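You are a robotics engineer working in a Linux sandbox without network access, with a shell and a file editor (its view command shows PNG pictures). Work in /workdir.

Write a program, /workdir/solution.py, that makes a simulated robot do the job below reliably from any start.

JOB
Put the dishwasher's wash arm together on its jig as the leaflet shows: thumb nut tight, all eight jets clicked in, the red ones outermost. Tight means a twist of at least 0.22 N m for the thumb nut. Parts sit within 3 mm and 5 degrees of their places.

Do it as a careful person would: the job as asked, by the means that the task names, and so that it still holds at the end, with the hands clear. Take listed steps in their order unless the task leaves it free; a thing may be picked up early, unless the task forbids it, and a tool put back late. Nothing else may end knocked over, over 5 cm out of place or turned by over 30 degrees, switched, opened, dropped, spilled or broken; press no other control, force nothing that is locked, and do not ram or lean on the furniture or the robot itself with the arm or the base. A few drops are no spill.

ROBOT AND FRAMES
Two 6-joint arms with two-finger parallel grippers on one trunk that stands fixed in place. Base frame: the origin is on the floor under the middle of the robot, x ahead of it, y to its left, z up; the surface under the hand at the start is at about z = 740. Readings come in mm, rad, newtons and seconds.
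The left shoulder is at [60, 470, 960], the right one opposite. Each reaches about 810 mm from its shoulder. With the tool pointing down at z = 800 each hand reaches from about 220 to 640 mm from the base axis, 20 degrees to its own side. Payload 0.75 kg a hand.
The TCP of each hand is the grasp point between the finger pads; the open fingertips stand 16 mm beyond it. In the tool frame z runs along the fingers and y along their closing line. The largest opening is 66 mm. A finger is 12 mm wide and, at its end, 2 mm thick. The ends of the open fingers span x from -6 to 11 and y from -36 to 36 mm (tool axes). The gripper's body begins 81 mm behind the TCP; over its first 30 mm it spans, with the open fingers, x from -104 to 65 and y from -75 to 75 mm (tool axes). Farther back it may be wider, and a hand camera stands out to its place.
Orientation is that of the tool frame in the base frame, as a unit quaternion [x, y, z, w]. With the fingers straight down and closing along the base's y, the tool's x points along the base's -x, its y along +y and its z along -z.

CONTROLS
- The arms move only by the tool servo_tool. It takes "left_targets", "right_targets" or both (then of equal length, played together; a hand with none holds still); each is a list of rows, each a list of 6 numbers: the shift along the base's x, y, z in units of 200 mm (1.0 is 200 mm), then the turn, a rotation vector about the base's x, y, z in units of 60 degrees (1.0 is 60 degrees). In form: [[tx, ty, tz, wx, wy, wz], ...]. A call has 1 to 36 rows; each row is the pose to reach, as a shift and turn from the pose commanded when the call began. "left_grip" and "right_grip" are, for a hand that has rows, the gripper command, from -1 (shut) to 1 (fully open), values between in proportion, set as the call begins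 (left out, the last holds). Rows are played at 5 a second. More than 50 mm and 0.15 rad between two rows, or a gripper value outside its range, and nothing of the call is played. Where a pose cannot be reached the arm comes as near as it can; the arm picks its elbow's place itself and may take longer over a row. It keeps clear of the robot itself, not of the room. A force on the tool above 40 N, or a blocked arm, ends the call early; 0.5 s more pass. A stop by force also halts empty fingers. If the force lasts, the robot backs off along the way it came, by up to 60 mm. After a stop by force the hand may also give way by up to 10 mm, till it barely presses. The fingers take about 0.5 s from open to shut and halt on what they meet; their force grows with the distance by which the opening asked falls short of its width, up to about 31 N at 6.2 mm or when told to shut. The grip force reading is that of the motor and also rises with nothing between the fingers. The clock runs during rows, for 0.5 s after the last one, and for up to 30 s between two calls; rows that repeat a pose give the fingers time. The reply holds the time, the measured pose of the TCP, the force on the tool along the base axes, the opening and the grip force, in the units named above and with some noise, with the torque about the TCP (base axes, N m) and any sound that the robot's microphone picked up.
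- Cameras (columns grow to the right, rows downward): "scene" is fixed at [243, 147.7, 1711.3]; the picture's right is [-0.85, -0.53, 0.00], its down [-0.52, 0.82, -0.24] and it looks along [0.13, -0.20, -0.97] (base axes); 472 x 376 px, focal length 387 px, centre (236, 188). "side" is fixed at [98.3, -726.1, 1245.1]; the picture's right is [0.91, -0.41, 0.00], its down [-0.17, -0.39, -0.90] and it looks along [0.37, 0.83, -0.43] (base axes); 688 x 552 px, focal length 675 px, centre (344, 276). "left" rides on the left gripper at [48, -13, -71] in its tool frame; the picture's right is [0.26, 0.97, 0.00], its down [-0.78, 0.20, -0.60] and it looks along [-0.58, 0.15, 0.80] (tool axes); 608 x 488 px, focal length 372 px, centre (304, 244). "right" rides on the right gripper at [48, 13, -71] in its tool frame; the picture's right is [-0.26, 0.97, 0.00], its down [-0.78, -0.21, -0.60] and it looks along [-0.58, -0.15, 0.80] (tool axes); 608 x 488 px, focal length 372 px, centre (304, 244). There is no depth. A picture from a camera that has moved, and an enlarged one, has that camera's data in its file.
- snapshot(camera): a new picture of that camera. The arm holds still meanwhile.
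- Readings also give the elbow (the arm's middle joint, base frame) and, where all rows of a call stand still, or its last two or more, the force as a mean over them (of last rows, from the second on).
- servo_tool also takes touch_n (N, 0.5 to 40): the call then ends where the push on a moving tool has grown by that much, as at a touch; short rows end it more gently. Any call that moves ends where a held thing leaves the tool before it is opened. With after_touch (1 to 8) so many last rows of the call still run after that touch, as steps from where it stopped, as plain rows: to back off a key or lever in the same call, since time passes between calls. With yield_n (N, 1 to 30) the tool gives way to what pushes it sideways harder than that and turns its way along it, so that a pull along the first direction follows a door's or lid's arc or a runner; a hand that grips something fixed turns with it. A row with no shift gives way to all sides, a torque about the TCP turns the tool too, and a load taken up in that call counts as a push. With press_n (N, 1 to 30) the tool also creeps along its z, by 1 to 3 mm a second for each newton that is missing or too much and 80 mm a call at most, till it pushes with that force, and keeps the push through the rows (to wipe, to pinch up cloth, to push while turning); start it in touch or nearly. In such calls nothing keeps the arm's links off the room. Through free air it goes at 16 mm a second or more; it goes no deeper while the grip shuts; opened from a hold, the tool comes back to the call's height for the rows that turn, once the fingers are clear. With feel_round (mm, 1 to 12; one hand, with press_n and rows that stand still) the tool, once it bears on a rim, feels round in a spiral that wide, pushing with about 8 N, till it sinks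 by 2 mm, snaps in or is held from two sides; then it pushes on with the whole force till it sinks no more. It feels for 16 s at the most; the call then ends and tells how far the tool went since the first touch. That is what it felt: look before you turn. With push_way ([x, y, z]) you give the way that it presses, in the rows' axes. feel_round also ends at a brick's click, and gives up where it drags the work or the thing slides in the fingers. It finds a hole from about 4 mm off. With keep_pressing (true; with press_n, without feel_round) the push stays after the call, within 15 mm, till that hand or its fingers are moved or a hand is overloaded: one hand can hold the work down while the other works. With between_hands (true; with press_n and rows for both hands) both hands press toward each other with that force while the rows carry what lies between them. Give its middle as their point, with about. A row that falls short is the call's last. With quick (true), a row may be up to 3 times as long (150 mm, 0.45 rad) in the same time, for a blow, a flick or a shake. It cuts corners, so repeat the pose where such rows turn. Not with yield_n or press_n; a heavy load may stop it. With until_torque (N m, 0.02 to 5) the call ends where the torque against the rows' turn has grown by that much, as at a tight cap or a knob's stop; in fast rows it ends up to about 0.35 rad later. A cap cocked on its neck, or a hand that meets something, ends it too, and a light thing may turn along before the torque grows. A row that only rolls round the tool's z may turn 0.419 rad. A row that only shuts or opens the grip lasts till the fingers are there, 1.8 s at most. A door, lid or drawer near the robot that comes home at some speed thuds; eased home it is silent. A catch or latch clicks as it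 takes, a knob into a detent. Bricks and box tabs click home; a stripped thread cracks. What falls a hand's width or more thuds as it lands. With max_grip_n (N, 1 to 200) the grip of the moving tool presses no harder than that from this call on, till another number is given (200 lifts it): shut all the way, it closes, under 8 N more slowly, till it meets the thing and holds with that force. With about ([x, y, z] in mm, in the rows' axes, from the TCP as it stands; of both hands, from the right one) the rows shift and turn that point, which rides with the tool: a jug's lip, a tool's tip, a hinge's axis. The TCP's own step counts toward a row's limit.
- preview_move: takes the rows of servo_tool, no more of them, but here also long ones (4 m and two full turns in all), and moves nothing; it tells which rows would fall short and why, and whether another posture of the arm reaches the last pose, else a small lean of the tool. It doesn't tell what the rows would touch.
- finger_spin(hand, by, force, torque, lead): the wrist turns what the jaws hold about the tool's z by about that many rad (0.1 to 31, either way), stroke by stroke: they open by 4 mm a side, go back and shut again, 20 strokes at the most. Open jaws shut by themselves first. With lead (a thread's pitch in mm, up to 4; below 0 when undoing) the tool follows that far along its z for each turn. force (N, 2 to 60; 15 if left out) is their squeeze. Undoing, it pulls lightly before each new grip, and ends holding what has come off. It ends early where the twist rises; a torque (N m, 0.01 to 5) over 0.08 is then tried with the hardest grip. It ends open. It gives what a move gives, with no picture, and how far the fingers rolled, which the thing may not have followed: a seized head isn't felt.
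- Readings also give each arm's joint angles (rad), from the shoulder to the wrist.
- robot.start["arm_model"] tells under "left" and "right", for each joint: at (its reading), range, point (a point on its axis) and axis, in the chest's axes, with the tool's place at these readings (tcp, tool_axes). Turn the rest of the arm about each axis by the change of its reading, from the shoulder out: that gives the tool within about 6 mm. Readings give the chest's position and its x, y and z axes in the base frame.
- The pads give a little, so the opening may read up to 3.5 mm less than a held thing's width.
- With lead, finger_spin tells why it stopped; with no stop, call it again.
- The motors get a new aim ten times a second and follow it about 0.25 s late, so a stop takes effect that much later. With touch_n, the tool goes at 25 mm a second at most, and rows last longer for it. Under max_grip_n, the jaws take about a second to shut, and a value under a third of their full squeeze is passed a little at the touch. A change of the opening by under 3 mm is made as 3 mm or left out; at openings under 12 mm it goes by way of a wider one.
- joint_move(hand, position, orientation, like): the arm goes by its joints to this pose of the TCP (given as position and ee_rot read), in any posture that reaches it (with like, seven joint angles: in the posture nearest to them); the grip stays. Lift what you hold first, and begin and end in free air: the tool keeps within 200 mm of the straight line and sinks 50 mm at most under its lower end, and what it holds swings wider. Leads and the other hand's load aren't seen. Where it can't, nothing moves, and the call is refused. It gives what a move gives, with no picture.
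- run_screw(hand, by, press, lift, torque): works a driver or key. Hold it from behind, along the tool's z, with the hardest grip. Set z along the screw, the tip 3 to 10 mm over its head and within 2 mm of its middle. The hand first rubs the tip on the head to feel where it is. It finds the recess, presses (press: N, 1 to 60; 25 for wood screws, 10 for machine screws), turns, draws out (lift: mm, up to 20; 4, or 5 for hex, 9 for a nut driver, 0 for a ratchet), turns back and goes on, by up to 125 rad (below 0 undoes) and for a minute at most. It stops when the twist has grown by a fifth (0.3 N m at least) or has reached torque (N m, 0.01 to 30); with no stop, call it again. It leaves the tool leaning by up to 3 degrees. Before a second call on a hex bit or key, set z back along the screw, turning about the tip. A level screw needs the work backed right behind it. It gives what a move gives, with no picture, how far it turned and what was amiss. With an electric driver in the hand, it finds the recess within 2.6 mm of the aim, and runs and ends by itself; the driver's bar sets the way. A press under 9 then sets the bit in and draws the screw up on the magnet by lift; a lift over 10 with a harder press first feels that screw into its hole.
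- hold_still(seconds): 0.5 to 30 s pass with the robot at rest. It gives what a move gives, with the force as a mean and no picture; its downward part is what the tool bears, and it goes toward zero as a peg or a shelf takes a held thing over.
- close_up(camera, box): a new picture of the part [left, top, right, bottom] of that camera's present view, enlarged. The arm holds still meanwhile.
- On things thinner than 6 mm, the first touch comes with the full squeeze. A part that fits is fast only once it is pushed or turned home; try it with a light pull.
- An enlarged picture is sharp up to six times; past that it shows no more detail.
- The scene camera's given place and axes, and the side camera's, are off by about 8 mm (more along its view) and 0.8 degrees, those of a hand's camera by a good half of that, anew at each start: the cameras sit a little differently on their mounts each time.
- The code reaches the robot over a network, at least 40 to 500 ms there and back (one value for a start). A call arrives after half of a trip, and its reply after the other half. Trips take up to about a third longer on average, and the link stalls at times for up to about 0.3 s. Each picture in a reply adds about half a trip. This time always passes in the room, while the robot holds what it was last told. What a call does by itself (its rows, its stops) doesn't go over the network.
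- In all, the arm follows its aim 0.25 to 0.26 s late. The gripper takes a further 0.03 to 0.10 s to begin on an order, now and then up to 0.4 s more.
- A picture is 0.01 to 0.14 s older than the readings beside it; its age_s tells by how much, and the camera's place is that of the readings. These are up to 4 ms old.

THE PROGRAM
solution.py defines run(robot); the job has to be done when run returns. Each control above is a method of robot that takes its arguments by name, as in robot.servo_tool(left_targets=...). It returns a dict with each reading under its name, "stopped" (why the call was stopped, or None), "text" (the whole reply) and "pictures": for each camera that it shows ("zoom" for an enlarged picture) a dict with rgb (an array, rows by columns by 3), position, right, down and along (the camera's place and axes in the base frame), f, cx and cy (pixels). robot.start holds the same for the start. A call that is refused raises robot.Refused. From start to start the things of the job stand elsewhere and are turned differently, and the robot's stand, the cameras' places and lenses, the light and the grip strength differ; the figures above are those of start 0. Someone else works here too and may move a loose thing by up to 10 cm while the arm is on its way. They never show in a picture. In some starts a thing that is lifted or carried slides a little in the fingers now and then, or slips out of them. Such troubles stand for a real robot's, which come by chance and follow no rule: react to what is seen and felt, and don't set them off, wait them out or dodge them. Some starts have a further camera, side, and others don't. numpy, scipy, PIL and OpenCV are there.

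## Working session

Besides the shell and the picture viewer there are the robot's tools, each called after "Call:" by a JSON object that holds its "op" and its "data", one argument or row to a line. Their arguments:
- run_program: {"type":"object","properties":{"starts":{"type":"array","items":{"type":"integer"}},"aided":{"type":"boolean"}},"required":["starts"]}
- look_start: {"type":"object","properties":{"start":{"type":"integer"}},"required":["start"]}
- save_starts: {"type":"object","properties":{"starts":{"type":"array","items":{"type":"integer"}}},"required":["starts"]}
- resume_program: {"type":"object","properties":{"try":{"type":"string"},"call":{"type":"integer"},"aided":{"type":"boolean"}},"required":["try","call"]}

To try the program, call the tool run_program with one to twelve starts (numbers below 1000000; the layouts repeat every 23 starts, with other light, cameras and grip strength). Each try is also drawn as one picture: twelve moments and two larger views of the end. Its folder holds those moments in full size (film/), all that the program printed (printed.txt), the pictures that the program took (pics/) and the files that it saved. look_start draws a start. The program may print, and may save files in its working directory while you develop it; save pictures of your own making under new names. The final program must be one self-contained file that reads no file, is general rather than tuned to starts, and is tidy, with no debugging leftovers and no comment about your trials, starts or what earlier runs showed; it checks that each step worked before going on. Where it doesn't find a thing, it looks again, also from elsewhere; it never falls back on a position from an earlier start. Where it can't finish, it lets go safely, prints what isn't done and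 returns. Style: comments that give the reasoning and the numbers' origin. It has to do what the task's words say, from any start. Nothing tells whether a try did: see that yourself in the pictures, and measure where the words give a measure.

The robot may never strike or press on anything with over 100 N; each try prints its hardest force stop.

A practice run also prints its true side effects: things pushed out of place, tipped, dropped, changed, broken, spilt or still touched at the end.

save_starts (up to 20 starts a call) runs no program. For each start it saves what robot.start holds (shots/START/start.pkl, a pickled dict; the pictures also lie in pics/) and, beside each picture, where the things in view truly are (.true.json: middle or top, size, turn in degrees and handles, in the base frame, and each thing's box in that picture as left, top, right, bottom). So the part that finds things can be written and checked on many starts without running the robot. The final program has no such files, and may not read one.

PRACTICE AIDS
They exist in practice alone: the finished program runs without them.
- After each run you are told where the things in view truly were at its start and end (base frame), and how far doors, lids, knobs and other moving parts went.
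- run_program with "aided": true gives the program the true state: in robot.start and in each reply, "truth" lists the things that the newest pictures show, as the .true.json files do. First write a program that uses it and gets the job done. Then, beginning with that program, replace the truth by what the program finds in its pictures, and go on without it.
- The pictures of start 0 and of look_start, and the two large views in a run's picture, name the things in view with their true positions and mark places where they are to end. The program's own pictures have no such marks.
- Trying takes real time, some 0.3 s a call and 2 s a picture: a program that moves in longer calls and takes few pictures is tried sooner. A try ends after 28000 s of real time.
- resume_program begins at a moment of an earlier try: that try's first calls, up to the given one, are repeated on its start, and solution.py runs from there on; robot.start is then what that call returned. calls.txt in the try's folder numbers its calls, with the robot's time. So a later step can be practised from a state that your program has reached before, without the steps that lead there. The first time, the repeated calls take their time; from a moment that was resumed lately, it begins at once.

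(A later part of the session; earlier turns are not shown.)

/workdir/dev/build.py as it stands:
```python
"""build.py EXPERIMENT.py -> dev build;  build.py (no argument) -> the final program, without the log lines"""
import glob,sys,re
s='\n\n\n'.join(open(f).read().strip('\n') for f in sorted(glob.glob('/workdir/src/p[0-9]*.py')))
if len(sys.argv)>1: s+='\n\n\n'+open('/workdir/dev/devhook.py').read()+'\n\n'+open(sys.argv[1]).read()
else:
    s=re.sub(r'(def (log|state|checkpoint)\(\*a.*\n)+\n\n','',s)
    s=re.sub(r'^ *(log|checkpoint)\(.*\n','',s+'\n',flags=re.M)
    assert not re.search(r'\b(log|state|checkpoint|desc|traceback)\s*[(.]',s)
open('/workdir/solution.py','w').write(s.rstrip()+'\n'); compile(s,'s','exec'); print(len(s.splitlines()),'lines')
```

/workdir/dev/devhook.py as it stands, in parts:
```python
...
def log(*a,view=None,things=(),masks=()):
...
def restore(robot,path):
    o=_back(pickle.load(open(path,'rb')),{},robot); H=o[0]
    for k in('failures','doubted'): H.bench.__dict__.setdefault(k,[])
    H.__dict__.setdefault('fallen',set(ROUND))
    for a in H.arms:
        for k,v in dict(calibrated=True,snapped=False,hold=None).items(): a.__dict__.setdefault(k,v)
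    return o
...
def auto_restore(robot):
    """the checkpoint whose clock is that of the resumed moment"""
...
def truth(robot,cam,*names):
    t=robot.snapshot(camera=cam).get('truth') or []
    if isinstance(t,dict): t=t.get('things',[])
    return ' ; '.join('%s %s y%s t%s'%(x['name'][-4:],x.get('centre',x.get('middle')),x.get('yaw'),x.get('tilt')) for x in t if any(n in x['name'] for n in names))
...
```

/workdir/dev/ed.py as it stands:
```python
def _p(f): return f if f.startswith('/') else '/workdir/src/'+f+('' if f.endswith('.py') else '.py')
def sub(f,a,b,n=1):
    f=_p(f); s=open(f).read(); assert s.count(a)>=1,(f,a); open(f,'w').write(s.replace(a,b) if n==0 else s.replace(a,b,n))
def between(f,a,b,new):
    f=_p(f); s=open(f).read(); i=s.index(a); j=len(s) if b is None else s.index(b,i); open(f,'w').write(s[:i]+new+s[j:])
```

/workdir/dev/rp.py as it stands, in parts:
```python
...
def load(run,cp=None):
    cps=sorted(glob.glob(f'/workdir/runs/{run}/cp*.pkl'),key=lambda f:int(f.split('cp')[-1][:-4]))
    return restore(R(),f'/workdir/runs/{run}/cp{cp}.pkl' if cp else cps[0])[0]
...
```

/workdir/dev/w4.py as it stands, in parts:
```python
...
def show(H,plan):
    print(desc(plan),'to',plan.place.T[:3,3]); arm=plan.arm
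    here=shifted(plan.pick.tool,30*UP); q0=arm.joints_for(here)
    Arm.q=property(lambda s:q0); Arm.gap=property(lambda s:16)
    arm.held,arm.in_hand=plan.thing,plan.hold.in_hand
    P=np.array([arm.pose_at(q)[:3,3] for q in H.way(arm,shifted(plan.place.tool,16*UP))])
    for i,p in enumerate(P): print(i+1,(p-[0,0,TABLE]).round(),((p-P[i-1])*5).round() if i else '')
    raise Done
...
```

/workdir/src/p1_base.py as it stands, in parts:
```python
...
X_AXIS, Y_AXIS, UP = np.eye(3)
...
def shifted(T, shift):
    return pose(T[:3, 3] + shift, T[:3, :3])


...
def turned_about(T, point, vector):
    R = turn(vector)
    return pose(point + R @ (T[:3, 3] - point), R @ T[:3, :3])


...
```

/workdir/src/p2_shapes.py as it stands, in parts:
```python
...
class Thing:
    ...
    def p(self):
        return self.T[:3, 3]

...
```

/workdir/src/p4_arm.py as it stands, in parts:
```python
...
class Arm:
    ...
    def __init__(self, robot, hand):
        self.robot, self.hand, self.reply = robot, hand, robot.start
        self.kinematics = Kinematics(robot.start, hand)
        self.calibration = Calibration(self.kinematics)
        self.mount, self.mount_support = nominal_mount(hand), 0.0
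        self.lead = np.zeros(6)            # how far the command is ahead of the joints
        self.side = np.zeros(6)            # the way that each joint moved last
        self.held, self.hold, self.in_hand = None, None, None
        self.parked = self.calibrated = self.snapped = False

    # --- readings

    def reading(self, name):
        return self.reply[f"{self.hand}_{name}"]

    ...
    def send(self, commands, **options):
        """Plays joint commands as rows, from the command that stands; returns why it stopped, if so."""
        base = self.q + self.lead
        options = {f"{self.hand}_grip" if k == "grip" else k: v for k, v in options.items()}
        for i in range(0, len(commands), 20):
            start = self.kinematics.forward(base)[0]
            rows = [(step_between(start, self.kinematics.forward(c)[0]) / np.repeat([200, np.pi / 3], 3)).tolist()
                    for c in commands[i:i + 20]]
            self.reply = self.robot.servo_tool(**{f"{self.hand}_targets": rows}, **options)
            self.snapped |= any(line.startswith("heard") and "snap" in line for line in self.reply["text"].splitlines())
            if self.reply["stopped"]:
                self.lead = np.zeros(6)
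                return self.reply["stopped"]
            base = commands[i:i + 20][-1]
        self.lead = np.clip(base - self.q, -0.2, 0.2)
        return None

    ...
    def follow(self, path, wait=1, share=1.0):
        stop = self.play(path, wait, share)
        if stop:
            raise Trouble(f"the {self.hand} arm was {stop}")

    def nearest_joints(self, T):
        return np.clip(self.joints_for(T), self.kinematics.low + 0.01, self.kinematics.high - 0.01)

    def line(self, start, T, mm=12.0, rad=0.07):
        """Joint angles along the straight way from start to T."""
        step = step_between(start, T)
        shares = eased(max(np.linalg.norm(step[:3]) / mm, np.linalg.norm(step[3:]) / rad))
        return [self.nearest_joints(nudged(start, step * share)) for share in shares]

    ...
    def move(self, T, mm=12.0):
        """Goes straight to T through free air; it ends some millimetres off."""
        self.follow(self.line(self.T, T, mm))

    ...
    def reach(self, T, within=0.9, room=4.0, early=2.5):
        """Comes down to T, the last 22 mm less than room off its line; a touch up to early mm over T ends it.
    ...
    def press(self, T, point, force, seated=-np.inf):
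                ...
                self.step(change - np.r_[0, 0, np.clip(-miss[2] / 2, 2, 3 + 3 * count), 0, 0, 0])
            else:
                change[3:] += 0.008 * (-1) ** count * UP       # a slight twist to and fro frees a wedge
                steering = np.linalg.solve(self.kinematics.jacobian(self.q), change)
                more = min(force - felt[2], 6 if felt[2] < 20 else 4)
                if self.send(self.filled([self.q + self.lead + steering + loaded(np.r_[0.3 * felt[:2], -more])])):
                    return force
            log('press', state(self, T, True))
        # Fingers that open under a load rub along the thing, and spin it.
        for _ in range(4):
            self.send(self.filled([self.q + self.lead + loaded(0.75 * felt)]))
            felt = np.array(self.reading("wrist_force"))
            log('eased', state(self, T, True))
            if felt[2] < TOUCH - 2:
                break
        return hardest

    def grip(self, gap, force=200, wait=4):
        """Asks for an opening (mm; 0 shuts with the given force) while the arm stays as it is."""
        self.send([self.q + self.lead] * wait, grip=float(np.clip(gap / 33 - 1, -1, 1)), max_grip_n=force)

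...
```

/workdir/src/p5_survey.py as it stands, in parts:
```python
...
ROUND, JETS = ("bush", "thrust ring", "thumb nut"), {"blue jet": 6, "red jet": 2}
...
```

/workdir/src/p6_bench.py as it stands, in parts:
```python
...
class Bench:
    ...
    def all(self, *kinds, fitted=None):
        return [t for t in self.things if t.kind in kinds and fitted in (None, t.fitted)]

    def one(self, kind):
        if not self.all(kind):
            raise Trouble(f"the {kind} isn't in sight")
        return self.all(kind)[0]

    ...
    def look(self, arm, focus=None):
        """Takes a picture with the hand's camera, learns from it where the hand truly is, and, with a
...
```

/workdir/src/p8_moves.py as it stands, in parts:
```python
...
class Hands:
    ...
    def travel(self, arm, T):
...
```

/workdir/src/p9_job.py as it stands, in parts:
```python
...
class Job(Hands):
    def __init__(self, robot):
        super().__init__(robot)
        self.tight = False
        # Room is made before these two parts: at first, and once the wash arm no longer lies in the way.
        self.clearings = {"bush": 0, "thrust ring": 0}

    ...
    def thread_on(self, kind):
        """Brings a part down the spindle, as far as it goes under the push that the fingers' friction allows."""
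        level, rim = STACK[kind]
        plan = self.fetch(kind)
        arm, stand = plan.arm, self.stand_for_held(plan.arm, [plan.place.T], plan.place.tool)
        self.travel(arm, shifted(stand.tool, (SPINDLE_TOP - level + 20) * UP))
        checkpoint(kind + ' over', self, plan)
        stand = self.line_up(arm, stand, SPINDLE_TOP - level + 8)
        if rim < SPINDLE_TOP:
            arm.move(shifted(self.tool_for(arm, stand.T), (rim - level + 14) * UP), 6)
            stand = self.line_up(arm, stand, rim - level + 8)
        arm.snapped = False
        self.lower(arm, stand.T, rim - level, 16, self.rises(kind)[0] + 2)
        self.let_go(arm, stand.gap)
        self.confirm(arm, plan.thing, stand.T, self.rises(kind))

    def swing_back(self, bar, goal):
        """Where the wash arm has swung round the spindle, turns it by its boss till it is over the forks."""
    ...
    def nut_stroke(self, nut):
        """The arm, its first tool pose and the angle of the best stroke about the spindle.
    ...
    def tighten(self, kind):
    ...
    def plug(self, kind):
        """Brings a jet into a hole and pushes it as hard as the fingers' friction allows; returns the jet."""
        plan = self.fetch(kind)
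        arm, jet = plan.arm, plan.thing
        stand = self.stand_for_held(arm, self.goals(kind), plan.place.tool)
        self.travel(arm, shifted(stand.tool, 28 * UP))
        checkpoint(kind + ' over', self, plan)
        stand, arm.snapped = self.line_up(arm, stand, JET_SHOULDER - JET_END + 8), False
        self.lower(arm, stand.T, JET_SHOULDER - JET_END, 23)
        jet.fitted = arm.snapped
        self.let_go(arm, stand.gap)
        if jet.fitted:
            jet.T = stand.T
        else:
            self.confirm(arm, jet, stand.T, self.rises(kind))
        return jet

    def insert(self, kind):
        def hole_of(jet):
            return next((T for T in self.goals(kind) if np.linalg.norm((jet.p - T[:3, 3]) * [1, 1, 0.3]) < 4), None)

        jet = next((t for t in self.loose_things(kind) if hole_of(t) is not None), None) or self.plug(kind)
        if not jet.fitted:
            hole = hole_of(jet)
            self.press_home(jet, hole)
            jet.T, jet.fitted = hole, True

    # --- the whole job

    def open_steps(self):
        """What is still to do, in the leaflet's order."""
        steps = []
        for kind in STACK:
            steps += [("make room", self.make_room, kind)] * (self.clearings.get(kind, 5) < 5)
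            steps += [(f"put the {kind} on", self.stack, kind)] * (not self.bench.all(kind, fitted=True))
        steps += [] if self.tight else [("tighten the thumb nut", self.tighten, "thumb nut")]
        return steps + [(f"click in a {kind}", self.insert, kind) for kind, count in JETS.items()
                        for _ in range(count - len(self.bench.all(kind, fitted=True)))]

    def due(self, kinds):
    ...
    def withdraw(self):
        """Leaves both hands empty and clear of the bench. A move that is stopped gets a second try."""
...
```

```bash
cd /workdir && cat src/p7_plan.py
```

```text
# ---------------------------------------------------------------- choosing how to hold and where to go

GOOD, BEARABLE = 4.5, 16.0             # costs of plans: one to take as it is, the worst to take at all


class Hold:
    """A way to hold a thing: the tool's z and y and the point between the fingers, in the thing's frame.

    The fingers' inner faces converge, so they grip with their ends; these reach depth past the point.
    width is the least that they close to on it, span what they have to pass on the way down."""

    def __init__(self, point, depth, z, y, width, cost, final=True, span=None):
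        R = axes_along(z, y)
        self.in_hand = inverse(pose(point - R @ [FINGER_X, 0, 16 - depth], R))
        self.width, self.span, self.cost = width, span or width, cost
        self.final = final                 # the thing can be fitted in this hold

    def become(self, in_hand):
        """This hold, as it has turned out."""
        hold = copy.copy(self)
        hold.in_hand = in_hand
        return hold


def slanted(lean):
    return np.array([np.sin(lean * DEG), 0, -np.cos(lean * DEG)])


def round_holds(height, width, turns=(0,), most=55):
    """Holds on an upright cylinder, from above or leaning by up to most degrees."""
    return [Hold(height * UP, 3 - lean / 30, R @ slanted(lean), s * R @ Y_AXIS, width, (lean / 35) ** 2)
            for lean in range(0, most + 1, 5) for s in (-1, 1) for R in [turn(a * DEG * UP) for a in turns]]


# A lying jet taken at 45 degrees from its tip's side stands upright once the hand leans 45 degrees the other
# way. The other holds only serve to lay it out for that: round the head, or end to end. Close to the bench
# the hand can lean by 52 degrees one way and 38 the other, which is just enough to lay down one that stands.
JET_HOLDS = ([Hold(2 * UP, 2.5, slanted(45), -Y_AXIS, 2 * JET_RADIUS, 0.0)]
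             + [Hold(0 * UP, 3, slanted(90 + lean), s * Y_AXIS, 2 * JET_RADIUS, abs(lean) / 90, False)
                for lean in (-52, -45, -38, -30, -15, 0, 15, 30, 38, 45, 52) for s in (-1, 1)]
             + [Hold(-2.5 * UP, 3, X_AXIS, s * UP, JET_TIP - JET_END, 2.0, False) for s in (-1, 1)])
# A bush that has fallen over is laid the right way round for a leaning hold, and a nut that has fallen boss up
# is stood on its rim, from where it can be taken aright.
FALLEN_BUSH = [Hold(19 * UP, 3, slanted(lean), s * Y_AXIS, 18, 1.0, False) for lean in (90, 107, 125) for s in (-1, 1)]
FALLEN_NUT = [Hold(11 * UP, 1.5, slanted(lean), s * Y_AXIS, 34, 1.0, False) for lean in (128, 135, 142) for s in (-1, 1)]
HOLDS = {"bush": round_holds(19, 18, most=70) + FALLEN_BUSH, "thrust ring": round_holds(7.5, 32),
         "thumb nut": round_holds(13.5, 34) + FALLEN_NUT,
         "wash arm": round_holds(25, 31.6, range(0, 180, 15)), "blue jet": JET_HOLDS, "red jet": JET_HOLDS}


def odd_holds(bench, arms, jet):
    """The best of many random pinches, askew or on the stem, for a jet in a corner or at the end of the reach.

    Leaning by 53 degrees, the hand's camera just clears the bench."""
    random, skin, rated = np.random.default_rng(len(bench.failures)), jet.shape.skin(2), []
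    for _ in range(40000):
        yaw, tilt, lean = random.uniform(-1, 1, 3) * [180, 20, 53] * DEG
        R = about(2, yaw) @ about(0, tilt) @ about(1, lean) @ np.diag([-1, 1, -1])
        point = random.choice([0, 0, 3, -3, JET_END + 3.5]) * UP
        tool = pose(apply(jet.T, point) - R @ [FINGER_X, 0, 13], R)
        slack = max(arm.kinematics.slack(arm.calibration.rough_joints(tool)) for arm in arms)
        if slack < 0.03:
            continue
        _, y, z = axes = R.T @ jet.T[:3, :3]
        across = np.array([p[1] for p in (skin - point) @ axes.T if abs(p[0]) < 7 and p[2] < 3])
        # Askew between the fingers it may turn or slip out; even then it has come out of its corner.
        hold = Hold(point + y * (across.max() + across.min()) / 2, 3, z, y, 9, 2.2 + 4 * abs(y[2]) * np.hypot(*y[:2]),
                    False, np.ptp(across))
        room = bench.clearance(jet.T @ inverse(hold.in_hand), hold.span + 7, [jet], reach=jet.p[0] + 25, standin=jet)
        rated.append((hold.cost + 0.3 / (slack + 0.05) + 6 * R[2, 1] ** 2 + 3 / max(room, 1e-3) ** 1.5, hold))
        if len(rated) > 2500:
            break
    return [hold for _, hold in sorted(rated, key=lambda r: r[0])[:12]]


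def alike(kind):
    """The turns about its own z that leave a thing as it is."""
    return np.array([pose(R=about(2, a * DEG)) for a in range(0, 360, 180 if kind == "wash arm" else 15)])


class Stand:
    """Where a thing is taken or set down: its pose T, the tool's pose, the opening to come or go with
    and the room that the hand has there."""

    def __init__(self, cost=np.inf, T=None, tool=None, gap=None, room=0.0):
        self.cost, self.T, self.tool, self.gap, self.room = cost, T, tool, gap, room


def back_off(tool):
    """The pose from which the hand's camera has a close view of what the fingers are about to meet."""
    return shifted(tool, 22 * UP - 20 * tool[:3, 2])


def lookout(arm, tool, point):
    """A pose farther back, from which the camera looks down on the point and sees its surroundings."""
    z = tool[:3, 2]
    # With the camera on the lower side of a leaning hand the view is nearly level: straighten up for it.
    pitch = unit(np.cross(z, -UP)) * max(0, -0.7 * tool[2, 0])
    for share in (1, 0.7, 0.4, 0):
        T = turned_about(shifted(tool, 22 * UP - 55 * z), point, share * pitch)
        q = arm.joints_for(T)
        if arm.kinematics.slack(q) > 0.03 and arm.kinematics.deck_room(q) > 0:
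            return T
    return shifted(back_off(tool), 20 * UP)


def best_stand(bench, arm, hold, thing, places, limit, near=None, charges=0.0):
    """The best way for this arm to have the thing at one of these poses in this hold, if it costs under limit.

    near is a tool pose from which it shouldn't turn far; charges are further costs, one for each place."""
    turns = alike(thing.kind)
    poses = (np.array(places)[:, None] @ turns).reshape(-1, 4, 4)
    tools = poses @ inverse(hold.in_hand)
    q = arm.calibration.rough_joints(tools)
    slack = arm.kinematics.slack(q)
    # Near a joint's end there is no room for corrections; a rolled forearm yields to the side;
    # a level closing line grips most evenly.
    costs = (0.3 / (np.abs(slack) + 0.05) + 0.1 * q[:, 3] ** 2 + 6 * tools[:, 2, 1] ** 2
             + np.repeat(np.broadcast_to(charges, len(places)), len(turns)))
    costs[(slack < 0.03) | ((tools[:, 2, :3] @ BODY_CORNERS.T).min(1) + tools[:, 2, 3] < TABLE + 6)] = np.inf
    if near is not None:
        costs += 3 * (3 - np.einsum("nij,ij->n", tools[:, :3, :3], near[:3, :3]))
    for failed in bench.failures:              # what went wrong once is better tried another way
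        costs += 1.5 * (np.linalg.norm(tools[:, :3] - failed[:3], axis=1) < [0.35, 0.35, 0.35, 12]).all(1)
    best = Stand(limit)
    for i in np.argsort(costs):
        if costs[i] >= best.cost:
            break
        costs[i] += 12 / max(arm.kinematics.deck_room(q[i]), 1e-3) ** 1.2
        for side in (7, 4.5, 2.5) if costs[i] < best.cost else ():
            gap, reach = hold.span + 2 * side, poses[i, 0, 3] + 25
            room = bench.clearance(tools[i], gap, [thing], reach=reach, standin=thing.moved(poses[i]))
            cost = costs[i] + 3 / max(room, 1e-3) ** 1.5
            if cost < best.cost and all(bench.clearance(way, gap, [thing], reach=reach) > min(room, 1)
                                        for way in (shifted(tools[i], 12 * UP), back_off(tools[i]))):
                best = Stand(cost, poses[i], tools[i], gap, room)
            if room > side - 1.5 or room < -6:
                break
    return best if best.T is not None else Stand()


class Plan:
    def __init__(self, arm, thing, hold, pick, place):
        self.arm, self.thing, self.hold, self.pick, self.place = arm, thing, hold, pick, place
        self.cost = hold.cost + pick.cost + place.cost


def best_plan(bench, arms, things, holds, places, limit, charges=0.0):
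    """The cheapest way to bring one of the things to one of the poses, or None; with no poses, to take one."""
    best = None
    for hold, arm in itertools.product(sorted(holds, key=lambda h: h.cost), arms):
        room = (best.cost if best else limit) - hold.cost
        if room < np.min(charges) + 0.2:
            break
        pick, thing = min(((best_stand(bench, arm, hold, t, [t.T], room - np.min(charges)), t) for t in things),
                          key=lambda option: option[0].cost)
        if pick.T is not None:
            place = best_stand(bench, arm, hold, thing, places, room - pick.cost, charges=charges) if places else Stand(0)
            if pick.cost + place.cost < room:
                best = Plan(arm, thing, hold, pick, place)
    return best


def fitting_plan(bench, arms, things, goals, limit):
    return best_plan(bench, arms, things, [h for h in HOLDS[things[0].kind] if h.final], goals, limit)


def exposure(bench, thing, points):
    """A cost for carrying the thing to these points. What slips out rolls some 100 mm, more from higher up,
    so the way should be short and end well inside the bench's open edges (the near and the right one)."""
    inside = (points[..., :2] - bench.area[:, 0] - 25).min(-1)
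    return np.linalg.norm((points - thing.p)[..., :2], axis=-1) / 180 + np.maximum(130 - inside, 0) / 70


def free_spots(bench, thing, also=()):
    """Points on the mat with room round them, the roomiest, handiest and safest first."""
    mat = bench.one("mat")
    points = apply(mat.T, [[x, y, 0] for x in range(-220, 221, 20) for y in range(-150, 151, 20)])
    room = np.min([t.distance(points + z * UP) for t in [*bench.things, *also] for z in (3, 45)
                   if t is not thing and t is not mat], axis=0)
    shoulder = np.hypot(points[:, 0] - 60, np.abs(points[:, 1]) - 470)
    # From 330 to 560 mm off a shoulder the hand can point straight down as well as lean.
    worth = (np.minimum(room, 55) - 0.3 * np.maximum(np.abs(shoulder - 445) - 115, 0)
             - 0.3 * np.maximum(320 - points[:, 0], 0) - 15 * exposure(bench, thing, points))
    spots = []
    for i in np.argsort(-worth):
        if room[i] > 28 and all(np.linalg.norm(points[i] - s) > 35 for s in spots):
            spots.append(points[i])
    return spots[:12]


def resting_poses(thing, spot):
    """Ways to lay the thing at this spot: upright, but a jet, a fallen bush or an overturned nut on its side."""
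    yaws = np.arange(0, 360, 30) * DEG
    if thing.kind == "bush" and thing.axis[2] < 0.5:
        return [pose(spot + (thing.p[2] - TABLE) * UP, about(2, yaw) @ thing.T[:3, :3]) for yaw in yaws]
    if thing.kind in JETS or thing.axis[2] < -0.7:
        return [lying(thing.kind, spot + thing.shape.high[0] * UP, yaw).T for yaw in yaws]
    return [pose(spot)]


def effort(bench, arms, thing):
    """What it costs just to take the thing, in any hold."""
    plan = best_plan(bench, arms, [thing], HOLDS[thing.kind], [], BEARABLE)
    return plan.cost if plan else BEARABLE


def restaging_plan(bench, arms, thing, goals, later):
    """A plan to lay the thing where it can be taken well for a goal, once the bench is as in later.

    Its cost counts the onward plan's, too. At a higher charge any roomy spot will do as a first stage."""
    places, charges, now = [], [], thing.moved(thing.T)
    limit = BEARABLE if thing.kind in ROUND and thing.axis[2] < 0.5 else GOOD      # a fallen part has no easy way
    for spot in free_spots(bench, thing, later.things):
        for thing.T in resting_poses(thing, spot):
            onward = fitting_plan(later, arms, [thing], goals, limit)
            if onward or np.linalg.norm(now.p - spot) > 60:
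                places.append(thing.T)
                charges.append((onward.cost if onward else limit + 2) + exposure(bench, now, spot))
        thing.T = now.T
    if not places:
        return None
    best = best_plan(bench, arms, [thing], HOLDS[thing.kind], places, 2 * BEARABLE, charges)
    if thing.kind in JETS and (not best or best.hold.cost + best.pick.cost > GOOD + 0.5):
        holds = odd_holds(bench, arms, thing)
        best = best_plan(bench, arms, [thing], holds, places, best.cost if best else 3 * BEARABLE, charges) or best
    return best


def pushing_plan(bench, arms, bar, goals):
    """A plan to push the wash arm along by one end, to where its boss can be taken. Its pick and place
    are where the fingers begin and end."""
    best, now, others = None, bar.T, [t for t in bench.things if t is not bar and t.kind != "mat"]
    tips = Thing("fingertips", pose(), Shape().box((0, 0.1), (0, 0.1), (0, 0.1)))
    for way in (-1, 1):
        for length in (45, 70, 100):
            bar.T = now @ pose(way * length * X_AXIS)
            if min(t.distance(apply(bar.T, bar.shape.skin(8))).min() for t in others) < 4:
                break
            onward, back = fitting_plan(bench, arms, [bar], goals, BEARABLE), (now - bar.T)[:3, 3]
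            tips.T = bar.T @ pose(way * (bar.shape.low[0] - 14) * X_AXIS)
            plan = onward and best_plan(bench, arms, [tips], round_holds(9, 0), [], BEARABLE)
            if plan and all(bench.clearance(shifted(plan.pick.tool, share * back), 0, [bar], reach=bar.p[0] + 25) > 2
                            for share in np.linspace(0, 1, 8)):
                plan.pick, plan.place = Stand(tool=shifted(plan.pick.tool, back)), plan.pick
                plan.thing, plan.cost = bar, plan.cost / 2 + onward.cost
                best = plan if not best or plan.cost < best.cost else best
    bar.T = now
    return best
```

```bash
cd /workdir && python - <<'E'
import sys; sys.path.insert(0,'dev')
from ed import *
sub('p4_arm','''        self.parked = self.calibrated = self.snapped = False
''','''        self.parked = self.calibrated = self.snapped = False
        self.catches = 0                   # the jets that were heard to snap in, less those that popped out again
''')
sub('p4_arm','''            self.snapped |= any(line.startswith("heard") and "snap" in line for line in self.reply["text"].splitlines())
''','''            heard = " ".join(line for line in self.reply["text"].splitlines() if line.startswith("heard"))
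            self.snapped = "pop" not in heard and (self.snapped or "snap" in heard)
            self.catches += heard.count("snap") - heard.count("pop")
''')
sub('p4_arm','''        # Fingers that open under a load rub along the thing, and spin it.
        for _ in range(4):
''','''        # Fingers that open under a load rub along the thing, and spin it. But friction hides the point at which
        # the push turns into a pull, and a jet's catch may let go at 5 N: that keeps a quarter of the load.
        for _ in range(1 if self.snapped else 4):
''')
sub('p9_job','''        jet.fitted = arm.snapped
        self.let_go(arm, stand.gap)
        if jet.fitted:
            jet.T = stand.T
''','''        self.let_go(arm, stand.gap)
        if arm.snapped:
            jet.T, jet.fitted = stand.T, True
''')
sub('p9_job','''            jet.T, jet.fitted = hole, True

''','''            jet.T, jet.fitted = hole, True

    def press_again(self, jet):
        self.pressed_again.append(jet)
        jet.fitted = False
        self.insert(jet.kind)

''')
sub('p9_job','''        self.tight = False
''','''        self.tight, self.pressed_again = False, []
''')
sub('p9_job','''        return steps + [(f"click in a {kind}", self.insert, kind) for kind, count in JETS.items()
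                        for _ in range(count - len(self.bench.all(kind, fitted=True)))]
''','''        steps += [(f"click in a {kind}", self.insert, kind) for kind, count in JETS.items()
                  for _ in range(count - len(self.bench.all(kind, fitted=True)))]
        if steps or sum(arm.catches for arm in self.arms) >= sum(JETS.values()):
            return steps
        # A jet that has popped out of its catch stands only a millimetre higher, which doesn't show.
        return [(f"make sure of a {jet.kind}", self.press_again, jet)
                for jet in self.bench.all(*JETS, fitted=True) if jet not in self.pressed_again]
''')
sub('/workdir/dev/devhook.py',"H.__dict__.setdefault('fallen',set(ROUND))","H.__dict__.setdefault('fallen',set(ROUND)); H.__dict__.setdefault('pressed_again',[])")
sub('/workdir/dev/devhook.py',"dict(calibrated=True,snapped=False,hold=None)","dict(calibrated=True,snapped=False,hold=None,catches=0)")
E
cat > dev/e42.py <<'E'
def run(robot):
    H=auto_restore(robot)[0]; b=H.bench
    H.arms[0].catches=len(b.all(*JETS,fitted=True))-2      # as if two earlier jets had popped
    old=Job.let_go
    def let_go(s,arm,gap):
        if arm.snapped:
            arm.move(shifted(arm.T,5*UP),2); log('PULLED',arm.snapped,arm.catches)
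        old(s,arm,gap)
    Job.let_go=let_go
    o2=Job.press_again
    def pa(s,jet):
        log('AGAIN',jet.p); o2(s,jet); log('AGAIN done',jet.p,[a.catches for a in s.arms])
    Job.press_again=pa
    while H.open_steps():
        name,step,kind=H.open_steps()[0]
        try: step(kind); log('DONE',name)
        except Exception as e: log('TROUBLE',e,traceback.format_exc()); break
    H.withdraw()
E
python dev/build.py dev/e42.py
```

```text
2450 lines
```

Call:
{"op": "resume_program", "data": {
  "try": "059_start20",
  "call": 418
}}

```text
start 20: the program crashed; ended at 671 s after 0 calls; force stops 0; side effects: none; picture: runs/066_start20/film.png
truly, at the start (base frame, mm): bearing bush middle [292.0, 211.0, 758.0], turned 162.0 degrees; wash arm middle [524.0, 60.0, 755.0], turned -89.0 degrees; thrust ring middle [428.0, 131.0, 747.0], turned 99.0 degrees; thumb nut middle [459.0, -252.0, 750.0], turned 47.0 degrees; blue jet middle [393.0, -186.0, 750.0], turned 118.0 degrees; blue jet middle [418.0, 219.0, 748.0], turned -31.0 degrees; blue jet middle [344.0, -66.0, 750.0], turned 94.0 degrees; red jet middle [373.0, -254.0, 750.0], turned -11.0 degrees; blue jet middle [329.0, -140.0, 750.0], turned 121.0 degrees; blue jet middle [614.0, -60.0, 750.0], turned -75.0 degrees; blue jet middle [297.0, -278.0, 750.0], turned 121.0 degrees; red jet middle [589.0, 22.0, 750.0], turned -123.0 degrees; jet drainer middle [345.0, 60.0, 749.0], turned -90.0 degrees; scrap tray middle [385.0, 300.0, 756.0], turned -90.0 degrees; knurled nut middle [475.0, 445.0, 890.0], turned -90.0 degrees; wash arm leaflet middle [779.0, -52.0, 873.0], turned -101.0 degrees
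truly, at the end (base frame, mm): bearing bush middle [470.0, -60.0, 788.0], turned -125.0 degrees; wash arm middle [470.0, -59.0, 793.0], turned -90.0 degrees; thrust ring middle [470.0, -60.0, 813.0], turned 145.0 degrees; thumb nut middle [470.0, -60.0, 828.0], turned -18.0 degrees; blue jet middle [393.0, -186.0, 750.0], turned 118.0 degrees; blue jet middle [418.0, 219.0, 748.0], turned -31.0 degrees; blue jet middle [344.0, -66.0, 750.0], turned 94.0 degrees; red jet middle [373.0, -254.0, 750.0], turned -11.0 degrees; blue jet middle [329.0, -140.0, 750.0], turned 121.0 degrees; blue jet middle [569.0, -199.0, 750.0], turned 178.0 degrees; blue jet middle [297.0, -278.0, 750.0], turned 121.0 degrees; red jet middle [463.0, 158.0, 750.0], turned -30.0 degrees; jet drainer middle [345.0, 60.0, 749.0], turned -90.0 degrees; wash arm leaflet middle [779.0, -52.0, 873.0], turned -101.0 degrees; scrap tray middle [385.0, 300.0, 756.0], turned -90.0 degrees
Traceback (most recent call last):
  File "solution.py", line 2434, in run
    H=auto_restore(robot)[0]; b=H.bench
      ~~~~~~~~~~~~^^^^^^^
  File "solution.py", line 2405, in auto_restore
    raise RuntimeError('no checkpoint at %s'%c)
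RuntimeError: no checkpoint at 670.9
```

```bash
cd /workdir; grep -E "restored|heard|PULLED|AGAIN|pressed|in place|DONE|TROUBLE|stops|eased" runs/066*/log.txt | cut -c1-200; cat runs/066*/printed.txt
```

```text
Traceback (most recent call last):
  File "solution.py", line 2434, in run
    H=auto_restore(robot)[0]; b=H.bench
      ~~~~~~~~~~~~^^^^^^^
  File "solution.py", line 2405, in auto_restore
    raise RuntimeError('no checkpoint at %s'%c)
RuntimeError: no checkpoint at 670.9grep: runs/066*/log.txt: No such file or directory
```

```bash
cd /workdir && grep -n -E " 118[12]\.[0-9] s" runs/059_start20/calls.txt
```

```text
788:788 1182.2 s servo_tool
```

Call:
{"op": "resume_program", "data": {
  "try": "059_start20",
  "call": 788
}}

```text
start 20: the program ran to its end; ended at 1518 s after 273 calls; force stops 0; side effects: none; picture: runs/067_start20/film.png
truly, at the start (base frame, mm): bearing bush middle [292.0, 211.0, 758.0], turned 162.0 degrees; wash arm middle [524.0, 60.0, 755.0], turned -89.0 degrees; thrust ring middle [428.0, 131.0, 747.0], turned 99.0 degrees; thumb nut middle [459.0, -252.0, 750.0], turned 47.0 degrees; blue jet middle [393.0, -186.0, 750.0], turned 118.0 degrees; blue jet middle [418.0, 219.0, 748.0], turned -31.0 degrees; blue jet middle [344.0, -66.0, 750.0], turned 94.0 degrees; red jet middle [373.0, -254.0, 750.0], turned -11.0 degrees; blue jet middle [329.0, -140.0, 750.0], turned 121.0 degrees; blue jet middle [614.0, -60.0, 750.0], turned -75.0 degrees; blue jet middle [297.0, -278.0, 750.0], turned 121.0 degrees; red jet middle [589.0, 22.0, 750.0], turned -123.0 degrees; jet drainer middle [345.0, 60.0, 749.0], turned -90.0 degrees; scrap tray middle [385.0, 300.0, 756.0], turned -90.0 degrees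; knurled nut middle [475.0, 445.0, 890.0], turned -90.0 degrees; wash arm leaflet middle [779.0, -52.0, 873.0], turned -101.0 degrees
truly, at the end (base frame, mm): bearing bush middle [470.0, -60.0, 788.0], turned -125.0 degrees; wash arm middle [470.0, -59.0, 793.0], turned -90.0 degrees; thrust ring middle [470.0, -60.0, 813.0], turned 145.0 degrees; thumb nut middle [470.0, -60.0, 828.0], turned -18.0 degrees; blue jet middle [470.0, -13.0, 802.0], turned -170.0 degrees; blue jet middle [470.0, 59.0, 802.0], turned -12.0 degrees; blue jet middle [470.0, -141.0, 802.0], turned 168.0 degrees; red jet middle [470.0, -213.0, 802.0], turned -92.0 degrees; blue jet middle [470.0, 23.0, 802.0], turned -162.0 degrees; blue jet middle [470.0, -105.0, 802.0], turned -55.0 degrees; blue jet middle [470.0, -177.0, 802.0], turned -85.0 degrees; red jet middle [470.0, 95.0, 802.0], turned 124.0 degrees
```

```bash
cd /workdir; grep -E "restored|heard|PULLED|AGAIN|pressed|in place|DONE|TROUBLE|stops|eased" runs/067*/log.txt | cut -c1-200; cat runs/067*/printed.txt
```

```text
 438  restored /workdir/runs/059_start20/log.txt 418
 481     TEXT servo_tool heard: snap
 483  eased off [-0.73  0.16 -2.95] tilt 0.3 F [-4.3 -2.5 12. ] M [-0.09 -0.08 -0.13] lead [ -6.  11.  11.  -7.   4. -16.]
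 488  PULLED True 1
 495  DONE click in a red jet
 495  AGAIN [ 460.29 -169.82  803.5 ]
 497 #009 in place blue jet 0.83 [-0.59  0.   -1.13] 0.49
 517  eased off [0.39 1.16 1.16] tilt 0.2 F [-1.5 -0.3 15.3] M [ 0.06 -0.01  0.02] lead [ -9.  25.  20.  -8.   4. -15.]
 518  eased off [0.32 3.14 1.44] tilt 0.4 F [-0.6 -0.4  5.8] M [0.09 0.04 0.05] lead [-10.   2.  17.   5.   8. -18.]
 520  eased off [0.87 3.04 1.7 ] tilt 0.3 F [-2.3 -0.9  1.7] M [ 0.02 -0.05 -0.06] lead [-10.  -6.  16.  14.  11. -25.]
 520  pressed 32.70 1.70
 522 #010 in place blue jet 0.82 [-0.19  0.19 -0.75] 0.62
 522  AGAIN done [ 460.29 -169.82  803.5 ] [5, 1]
 522  DONE make sure of a blue jet
 522  AGAIN [456.09  30.14 803.5 ]
 533 #012 in place blue jet 0.81 [ 0.05  0.23 -1.03] 0.54
 553  eased off [-0.12  1.15  0.61] tilt 0.1 F [-1.6 -2.3 16.5] M [-0.09 -0.17 -0.09] lead [ -3.  16.  51. -17. -36.  59.]
 555  eased off [0.17 1.58 1.44] tilt 0.2 F [-2.5 -3.5  5.2] M [ 0.07 -0.08  0.06] lead [ -3. -10.  43. -34. -36.  66.]
 556  eased off [0.38 1.58 1.58] tilt 0.2 F [-1.3 -0.5  3.3] M [ 0.02 -0.02  0.  ] lead [ -4. -18.  43. -37. -35.  62.]
 557  eased off [1.13 1.69 1.92] tilt 0.3 F [1.  0.8 0.5] M [-0.03  0.03 -0.06] lead [ -2. -24.  43. -35. -34.  57.]
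 557  pressed 36.40 1.92
 561 #013 in place blue jet 0.81 [ 0.01 -0.05 -0.92] 0.27
 561  AGAIN done [456.09  30.14 803.5 ] [5, 1]
 561  DONE make sure of a blue jet
 561  AGAIN [456.85  -5.85 803.5 ]
 563 #015 in place blue jet 0.77 [ 0.06  0.44 -1.38] 0.53
 583  eased off [ 0.93 -1.87  1.3 ] tilt 0.2 F [-1.8 -1.9 12.9] M [-0.05 -0.12 -0.01] lead [ -1.  26.  19.  13. -28.   6.]
 585  eased off [ 1.22 -1.48  1.58] tilt 0.1 F [-2.8 -3.1  7.8] M [-0.11 -0.02 -0.13] lead [ -0.   6.  15.  -4. -27.   9.]
 586  eased off [ 2.04 -0.61  3.02] tilt 0.3 F [-1.2 -1.   1.4] M [-0.01  0.   -0.03] lead [ -1.  -5.  16.  -5. -23.   7.]
 586  pressed 34.60 3.02
 588 #016 in place blue jet 0.82 [-0.19  0.46 -1.03] 0.26
 588  AGAIN done [456.85  -5.85 803.5 ] [5, 1]
 588  DONE make sure of a blue jet
 588  AGAIN [458.78 -97.83 803.5 ]
 601 #018 in place blue jet 0.83 [-0.28  0.62 -0.79] 0.32
 619  eased off [2.99 3.24 1.25] tilt 0.6 F [-1.5 -0.3 14.6] M [ 0.06 -0.07  0.05] lead [  4.  34.  35.   7. -29. -50.]
 621  eased off [3.19 4.18 1.7 ] tilt 0.6 F [-1.5 -0.1  7.1] M [ 0.06 -0.02 -0.02] lead [  4.  12.  30.  23. -24. -61.]
 622  eased off [2.39 4.35 1.86] tilt 0.6 F [-2.2 -1.   1.4] M [-0.04 -0.04 -0.07] lead [  6.   1.  28.  34. -26. -61.]
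 622  pressed 34.70 1.86
 625 #019 in place blue jet 0.85 [-0.13  0.57 -0.95] 0.61
 625  AGAIN done [458.78 -97.83 803.5 ] [5, 1]
 625  DONE make sure of a blue jet
 625  AGAIN [455.34  66.13 803.5 ]
 637 #021 in place blue jet 0.80 [ 0.18  0.14 -0.98] 0.46
 658  eased off [0.86 1.16 0.85] tilt 0.6 F [-2.  -2.8 11.2] M [-0.04 -0.13 -0.05] lead [  2.  32.  15.  33. -14.  12.]
 660  eased off [1.05 3.17 1.66] tilt 0.5 F [-2.  -3.2  4.7] M [ 0.05 -0.06  0.05] lead [ -1.   6.  26.  16. -25.  23.]
 661  eased off [1.08 3.19 1.75] tilt 0.5 F [-1.3 -3.2  4.4] M [ 0.05 -0.03  0.03] lead [ -1.  -1.  25.  13. -23.  25.]
 663  eased off [1.17 3.19 1.85] tilt 0.5 F [-0.5 -2.4  1.3] M [ 0.05 -0.02  0.08] lead [ -3.  -7.  24.   9. -21.  26.]
 663  pressed 38.00 1.85
 666 #022 in place blue jet 0.82 [ 0.33  0.28 -1.05] 0.52
 666  AGAIN done [455.34  66.13 803.5 ] [5, 1]
 666  DONE make sure of a blue jet
 666  AGAIN [ 461.04 -205.81  803.5 ]
 678 #024 in place red jet 0.79 [-0.2   0.37 -0.99] 0.60
 695  eased off [-0.18  0.67  0.4 ] tilt 0.3 F [ 0.6 -0.4 12.6] M [ 0.03 -0.01  0.04] lead [  5.  42.  20.  -5. -44. -21.]
 696  eased off [0.15 1.38 0.8 ] tilt 0.6 F [-1.7 -0.7  7.1] M [ 0.03 -0.02  0.03] lead [  4.  25.  13.   5. -39. -24.]
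 697  eased off [0.6  1.63 1.22] tilt 0.7 F [-2.7 -0.3  1.6] M [-0.01 -0.04 -0.01] lead [  4.  17.  11.   9. -34. -24.]
 697  pressed 32.80 1.22
 699 #025 in place red jet 0.86 [-0.84  0.5  -1.18] 0.36
 699  AGAIN done [ 461.04 -205.81  803.5 ] [5, 1]
 699  DONE make sure of a red jet
 699  AGAIN [454.59 102.12 803.5 ]
 711 #027 in place red jet 0.75 [ 0.33  0.07 -0.99] 0.67
 729  eased off [-0.83  0.    1.11] tilt 0.3 F [-2.2 -3.8  9.7] M [-0.09 -0.01 -0.11] lead [  2.  33.  13.  23. -23.  15.]
 730  eased off [-0.62  0.24  1.53] tilt 0.2 F [-1.9 -3.4  3.7] M [-0.05  0.01 -0.05] lead [  1.  16.   9.  19. -24.  13.]
 732  eased off [0.17 0.48 1.82] tilt 0.2 F [-0.5 -1.9  1.7] M [-0.05  0.02 -0.06] lead [  1.   8.  17.  11. -29.  17.]
 732  pressed 33.70 1.82
 734 #028 in place red jet 0.78 [-0.31  0.02 -1.4 ] 0.34
 734  AGAIN done [454.59 102.12 803.5 ] [5, 1]
 734  DONE make sure of a red jet
 734  AGAIN [ 459.53 -133.83  803.5 ]
 738 #030 in place blue jet 0.85 [ 0.1   0.09 -0.95] 0.34
 756  eased off [ 0.18 -0.4   1.04] tilt 0.0 F [-3.1 -3.  16.9] M [-0.16 -0.16 -0.1 ] lead [ -6.  43.  24.   5. -58.  40.]
 758  eased off [1.03 0.54 1.81] tilt 0.1 F [-3.6 -4.2  3.2] M [-0.01 -0.01  0.02] lead [ -5.  21.  24. -15. -50.  47.]
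 759  eased off [1.05 0.11 1.83] tilt 0.1 F [-1.6 -1.6  1.4] M [ 0.09 -0.05  0.06] lead [ -7.  19.  26. -15. -46.  47.]
 759  pressed 34.60 1.83
 763 #031 in place blue jet 0.81 [ 0.14 -0.06 -0.86] 0.48
 763  AGAIN done [ 459.53 -133.83  803.5 ] [5, 1]
 763  DONE make sure of a blue jet
```

```bash
cd /workdir; grep CHECKPOINT runs/059_start20/log.txt | head -3; cat > dev/e43.py <<'E'
def run(robot):
    H=auto_restore(robot)[0]; b=H.bench
    nut=b.one('thumb nut'); seat=nut.p.copy()
    old=H.twist_home
    def th(arm,axis):
        log('YAW before',truth(robot,arm.hand,'thumb nut')); r=old(arm,axis); log('YAW after',r,arm.reading('grasp_force'),arm.gap,truth(robot,arm.hand,'thumb nut')); return r
    H.twist_home=th
    for back in (0.9,1.5,0.5):
        arm,first,angle=H.nut_stroke(nut)
        T=turned_about(first,seat,-min(back+.1,angle)*UP)
        arm.grip(48,wait=1); H.travel(arm,shifted(T,16*UP)); b.look(arm); arm.reach(T,1.5); arm.grip(0,wait=3)
        arm.follow([arm.nearest_joints(turned_about(T,seat,a*UP)) for a in np.arange(0.05,min(back,angle),0.05)])
        arm.grip(48); arm.move(shifted(arm.T,20*UP)); log('LOOSE',angle,truth(robot,arm.hand,'thumb nut'))
        H.tight=False
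        try: H.tighten('thumb nut'); log('DONE',truth(robot,arm.hand,'thumb nut'))
        except Exception as e: log('TROUBLE',e,traceback.format_exc()); break
    H.withdraw()
E
python dev/build.py dev/e43.py; c=$(grep -m1 CHECKPOINT runs/059_start20/log.txt | awk '{print $NF}'); grep -n " ${c%0} s" runs/059_start20/calls.txt
```

```text
 727  CHECKPOINT stock call 53 clock 683.00
 765  CHECKPOINT blue jet over call 70 clock 714.90
 826  CHECKPOINT DONE click in a blue jet call 97 clock 737.50
2449 lines
422:422 683.0 s servo_tool
423:423 683.0 s snapshot
```

Call:
{"op": "resume_program", "data": {
  "try": "059_start20",
  "call": 422,
  "aided": true
}}

```text
start 20: the program ran to its end; ended at 798 s after 95 calls; force stops 0; side effects: none; picture: runs/068_start20/film.png
truly, at the start (base frame, mm): bearing bush middle [292.0, 211.0, 758.0], turned 162.0 degrees; wash arm middle [524.0, 60.0, 755.0], turned -89.0 degrees; thrust ring middle [428.0, 131.0, 747.0], turned 99.0 degrees; thumb nut middle [459.0, -252.0, 750.0], turned 47.0 degrees; blue jet middle [393.0, -186.0, 750.0], turned 118.0 degrees; blue jet middle [418.0, 219.0, 748.0], turned -31.0 degrees; blue jet middle [344.0, -66.0, 750.0], turned 94.0 degrees; red jet middle [373.0, -254.0, 750.0], turned -11.0 degrees; blue jet middle [329.0, -140.0, 750.0], turned 121.0 degrees; blue jet middle [614.0, -60.0, 750.0], turned -75.0 degrees; blue jet middle [297.0, -278.0, 750.0], turned 121.0 degrees; red jet middle [589.0, 22.0, 750.0], turned -123.0 degrees; jet drainer middle [345.0, 60.0, 749.0], turned -90.0 degrees; scrap tray middle [385.0, 300.0, 756.0], turned -90.0 degrees; knurled nut middle [475.0, 445.0, 890.0], turned -90.0 degrees; wash arm leaflet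 middle [779.0, -52.0, 873.0], turned -101.0 degrees
truly, at the end (base frame, mm): bearing bush middle [470.0, -60.0, 788.0], turned -125.0 degrees; wash arm middle [470.0, -59.0, 793.0], turned -90.0 degrees; thrust ring middle [470.0, -60.0, 813.0], turned 145.0 degrees; thumb nut middle [470.0, -60.0, 828.0], turned -17.0 degrees; blue jet middle [393.0, -186.0, 750.0], turned 118.0 degrees; blue jet middle [418.0, 219.0, 748.0], turned -31.0 degrees; blue jet middle [344.0, -66.0, 750.0], turned 94.0 degrees; red jet middle [373.0, -254.0, 750.0], turned -11.0 degrees; blue jet middle [329.0, -140.0, 750.0], turned 121.0 degrees; blue jet middle [569.0, -199.0, 750.0], turned 178.0 degrees; blue jet middle [297.0, -278.0, 750.0], turned 121.0 degrees; red jet middle [463.0, 158.0, 750.0], turned -30.0 degrees
```

```bash
cd /workdir; grep -E "restored|heard|YAW|LOOSE|stroke|ramp|turned|in place|DONE|TROUBLE|stops" runs/068*/log.txt | cut -c1-150; cat runs/068*/printed.txt
```

```text
   6  restored /workdir/runs/059_start20/log.txt 53
  29  LOOSE 4.97  nut [470.0, -60.0, 829.0] y31.0 t0
  30  stroke right 4.97 0.00
  41  turned 1.02 [0. 0. 0.] [-0.61  0.86 -3.6 ]  F [-2.2 -1.5  0.4] M [ 0.04  0.01 -0.29] lead [0. 0. 0. 0. 0. 0.]
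  42  YAW before  nut [470.0, -60.0, 828.0] y-15.0 t0
  47  ramp 0.12  F [-1.8 -1.4  0.9] M [0.08 0.09 0.12] lead [ 0. -2.  4. -1. -5. 37.]
  49  ramp 0.39  F [4.5 4.1 6.3] M [-0.29  0.33  0.38] lead [-1.  2. -4.  3.  2. 48.]
  49  YAW after True 30.30 32.30  nut [470.0, -60.0, 828.0] y-15.0 t0
  53 #003 in place thumb nut 0.91 [ 0.3  -0.29 -0.25] 0.70
  53  DONE  nut [470.0, -60.0, 828.0] y-15.0 t0
  79  LOOSE 4.97  nut [470.0, -60.0, 829.0] y64.0 t0
  80  stroke right 4.97 0.00
  90  turned 1.57 [0. 0. 0.] [ 0.33 -2.   -0.97]  F [1.4 2.7 4.3] M [-0.04  0.06 -0.39] lead [0. 0. 0. 0. 0. 0.]
  91  YAW before  nut [470.0, -60.0, 828.0] y-16.0 t0
  94  ramp -0.05  F [-2.8 -1.8  0.2] M [ 0.11 -0.18 -0.05] lead [ 0.  2. -3. -1.  1. 35.]
  96  ramp 0.33  F [0.8 1.1 2.9] M [-0.06  0.22  0.33] lead [ 0. -1.  2. -1. -3. 57.]
  97  ramp 0.44  F [-0.3 -1.   3.8] M [-0.01  0.15  0.44] lead [ -0.   5. -10.   1.   7.  61.]
  98  YAW after True 30.30 32.30  nut [470.0, -60.0, 828.0] y-17.0 t0
 101 #006 in place thumb nut 0.93 [ 0.64 -0.18 -0.31] 0.85
 101  DONE  nut [470.0, -60.0, 828.0] y-17.0 t0
 117  LOOSE 4.97  nut [470.0, -60.0, 829.0] y5.0 t0
 119  stroke right 4.97 0.00
 127  turned 0.49 [0. 0. 0.] [ 0.85 -0.54  0.89]  F [-2.8 -3.1  0.8] M [ 0.05 -0.04 -0.21] lead [0. 0. 0. 0. 0. 0.]
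 128  YAW before  nut [470.0, -60.0, 828.0] y-15.0 t0
 132  ramp 0.11  F [-0.4 -0.8  0.6] M [0.06 0.11 0.11] lead [ 1. -2.  5. -1. -6. 38.]
 134  ramp 0.36  F [1.4 1.7 1.4] M [-0.08  0.08  0.36] lead [ -0.  -5.  10.   1. -10.  49.]
 136  ramp 0.37  F [2.7 2.5 6.7] M [-0.2   0.09  0.37] lead [  0.  -6.  12.  -1. -12.  56.]
 138  ramp 0.46  F [ 1.6 -0.1  1.5] M [0.01 0.05 0.46] lead [ -1.  -8.  14.   3. -14.  53.]
 138  YAW after True 30.80 32.30  nut [470.0, -60.0, 828.0] y-17.0 t0
 141 #009 in place thumb nut 0.92 [ 0.07 -0.15 -0.23] 1.05
 141  DONE  nut [470.0, -60.0, 828.0] y-17.0 t0
```

```bash
cd /workdir; python dev/build.py && python dev/lint.py; cp solution.py dev/final_v2.py
```

```text
2283 lines
unused top set()
undefined set()
```

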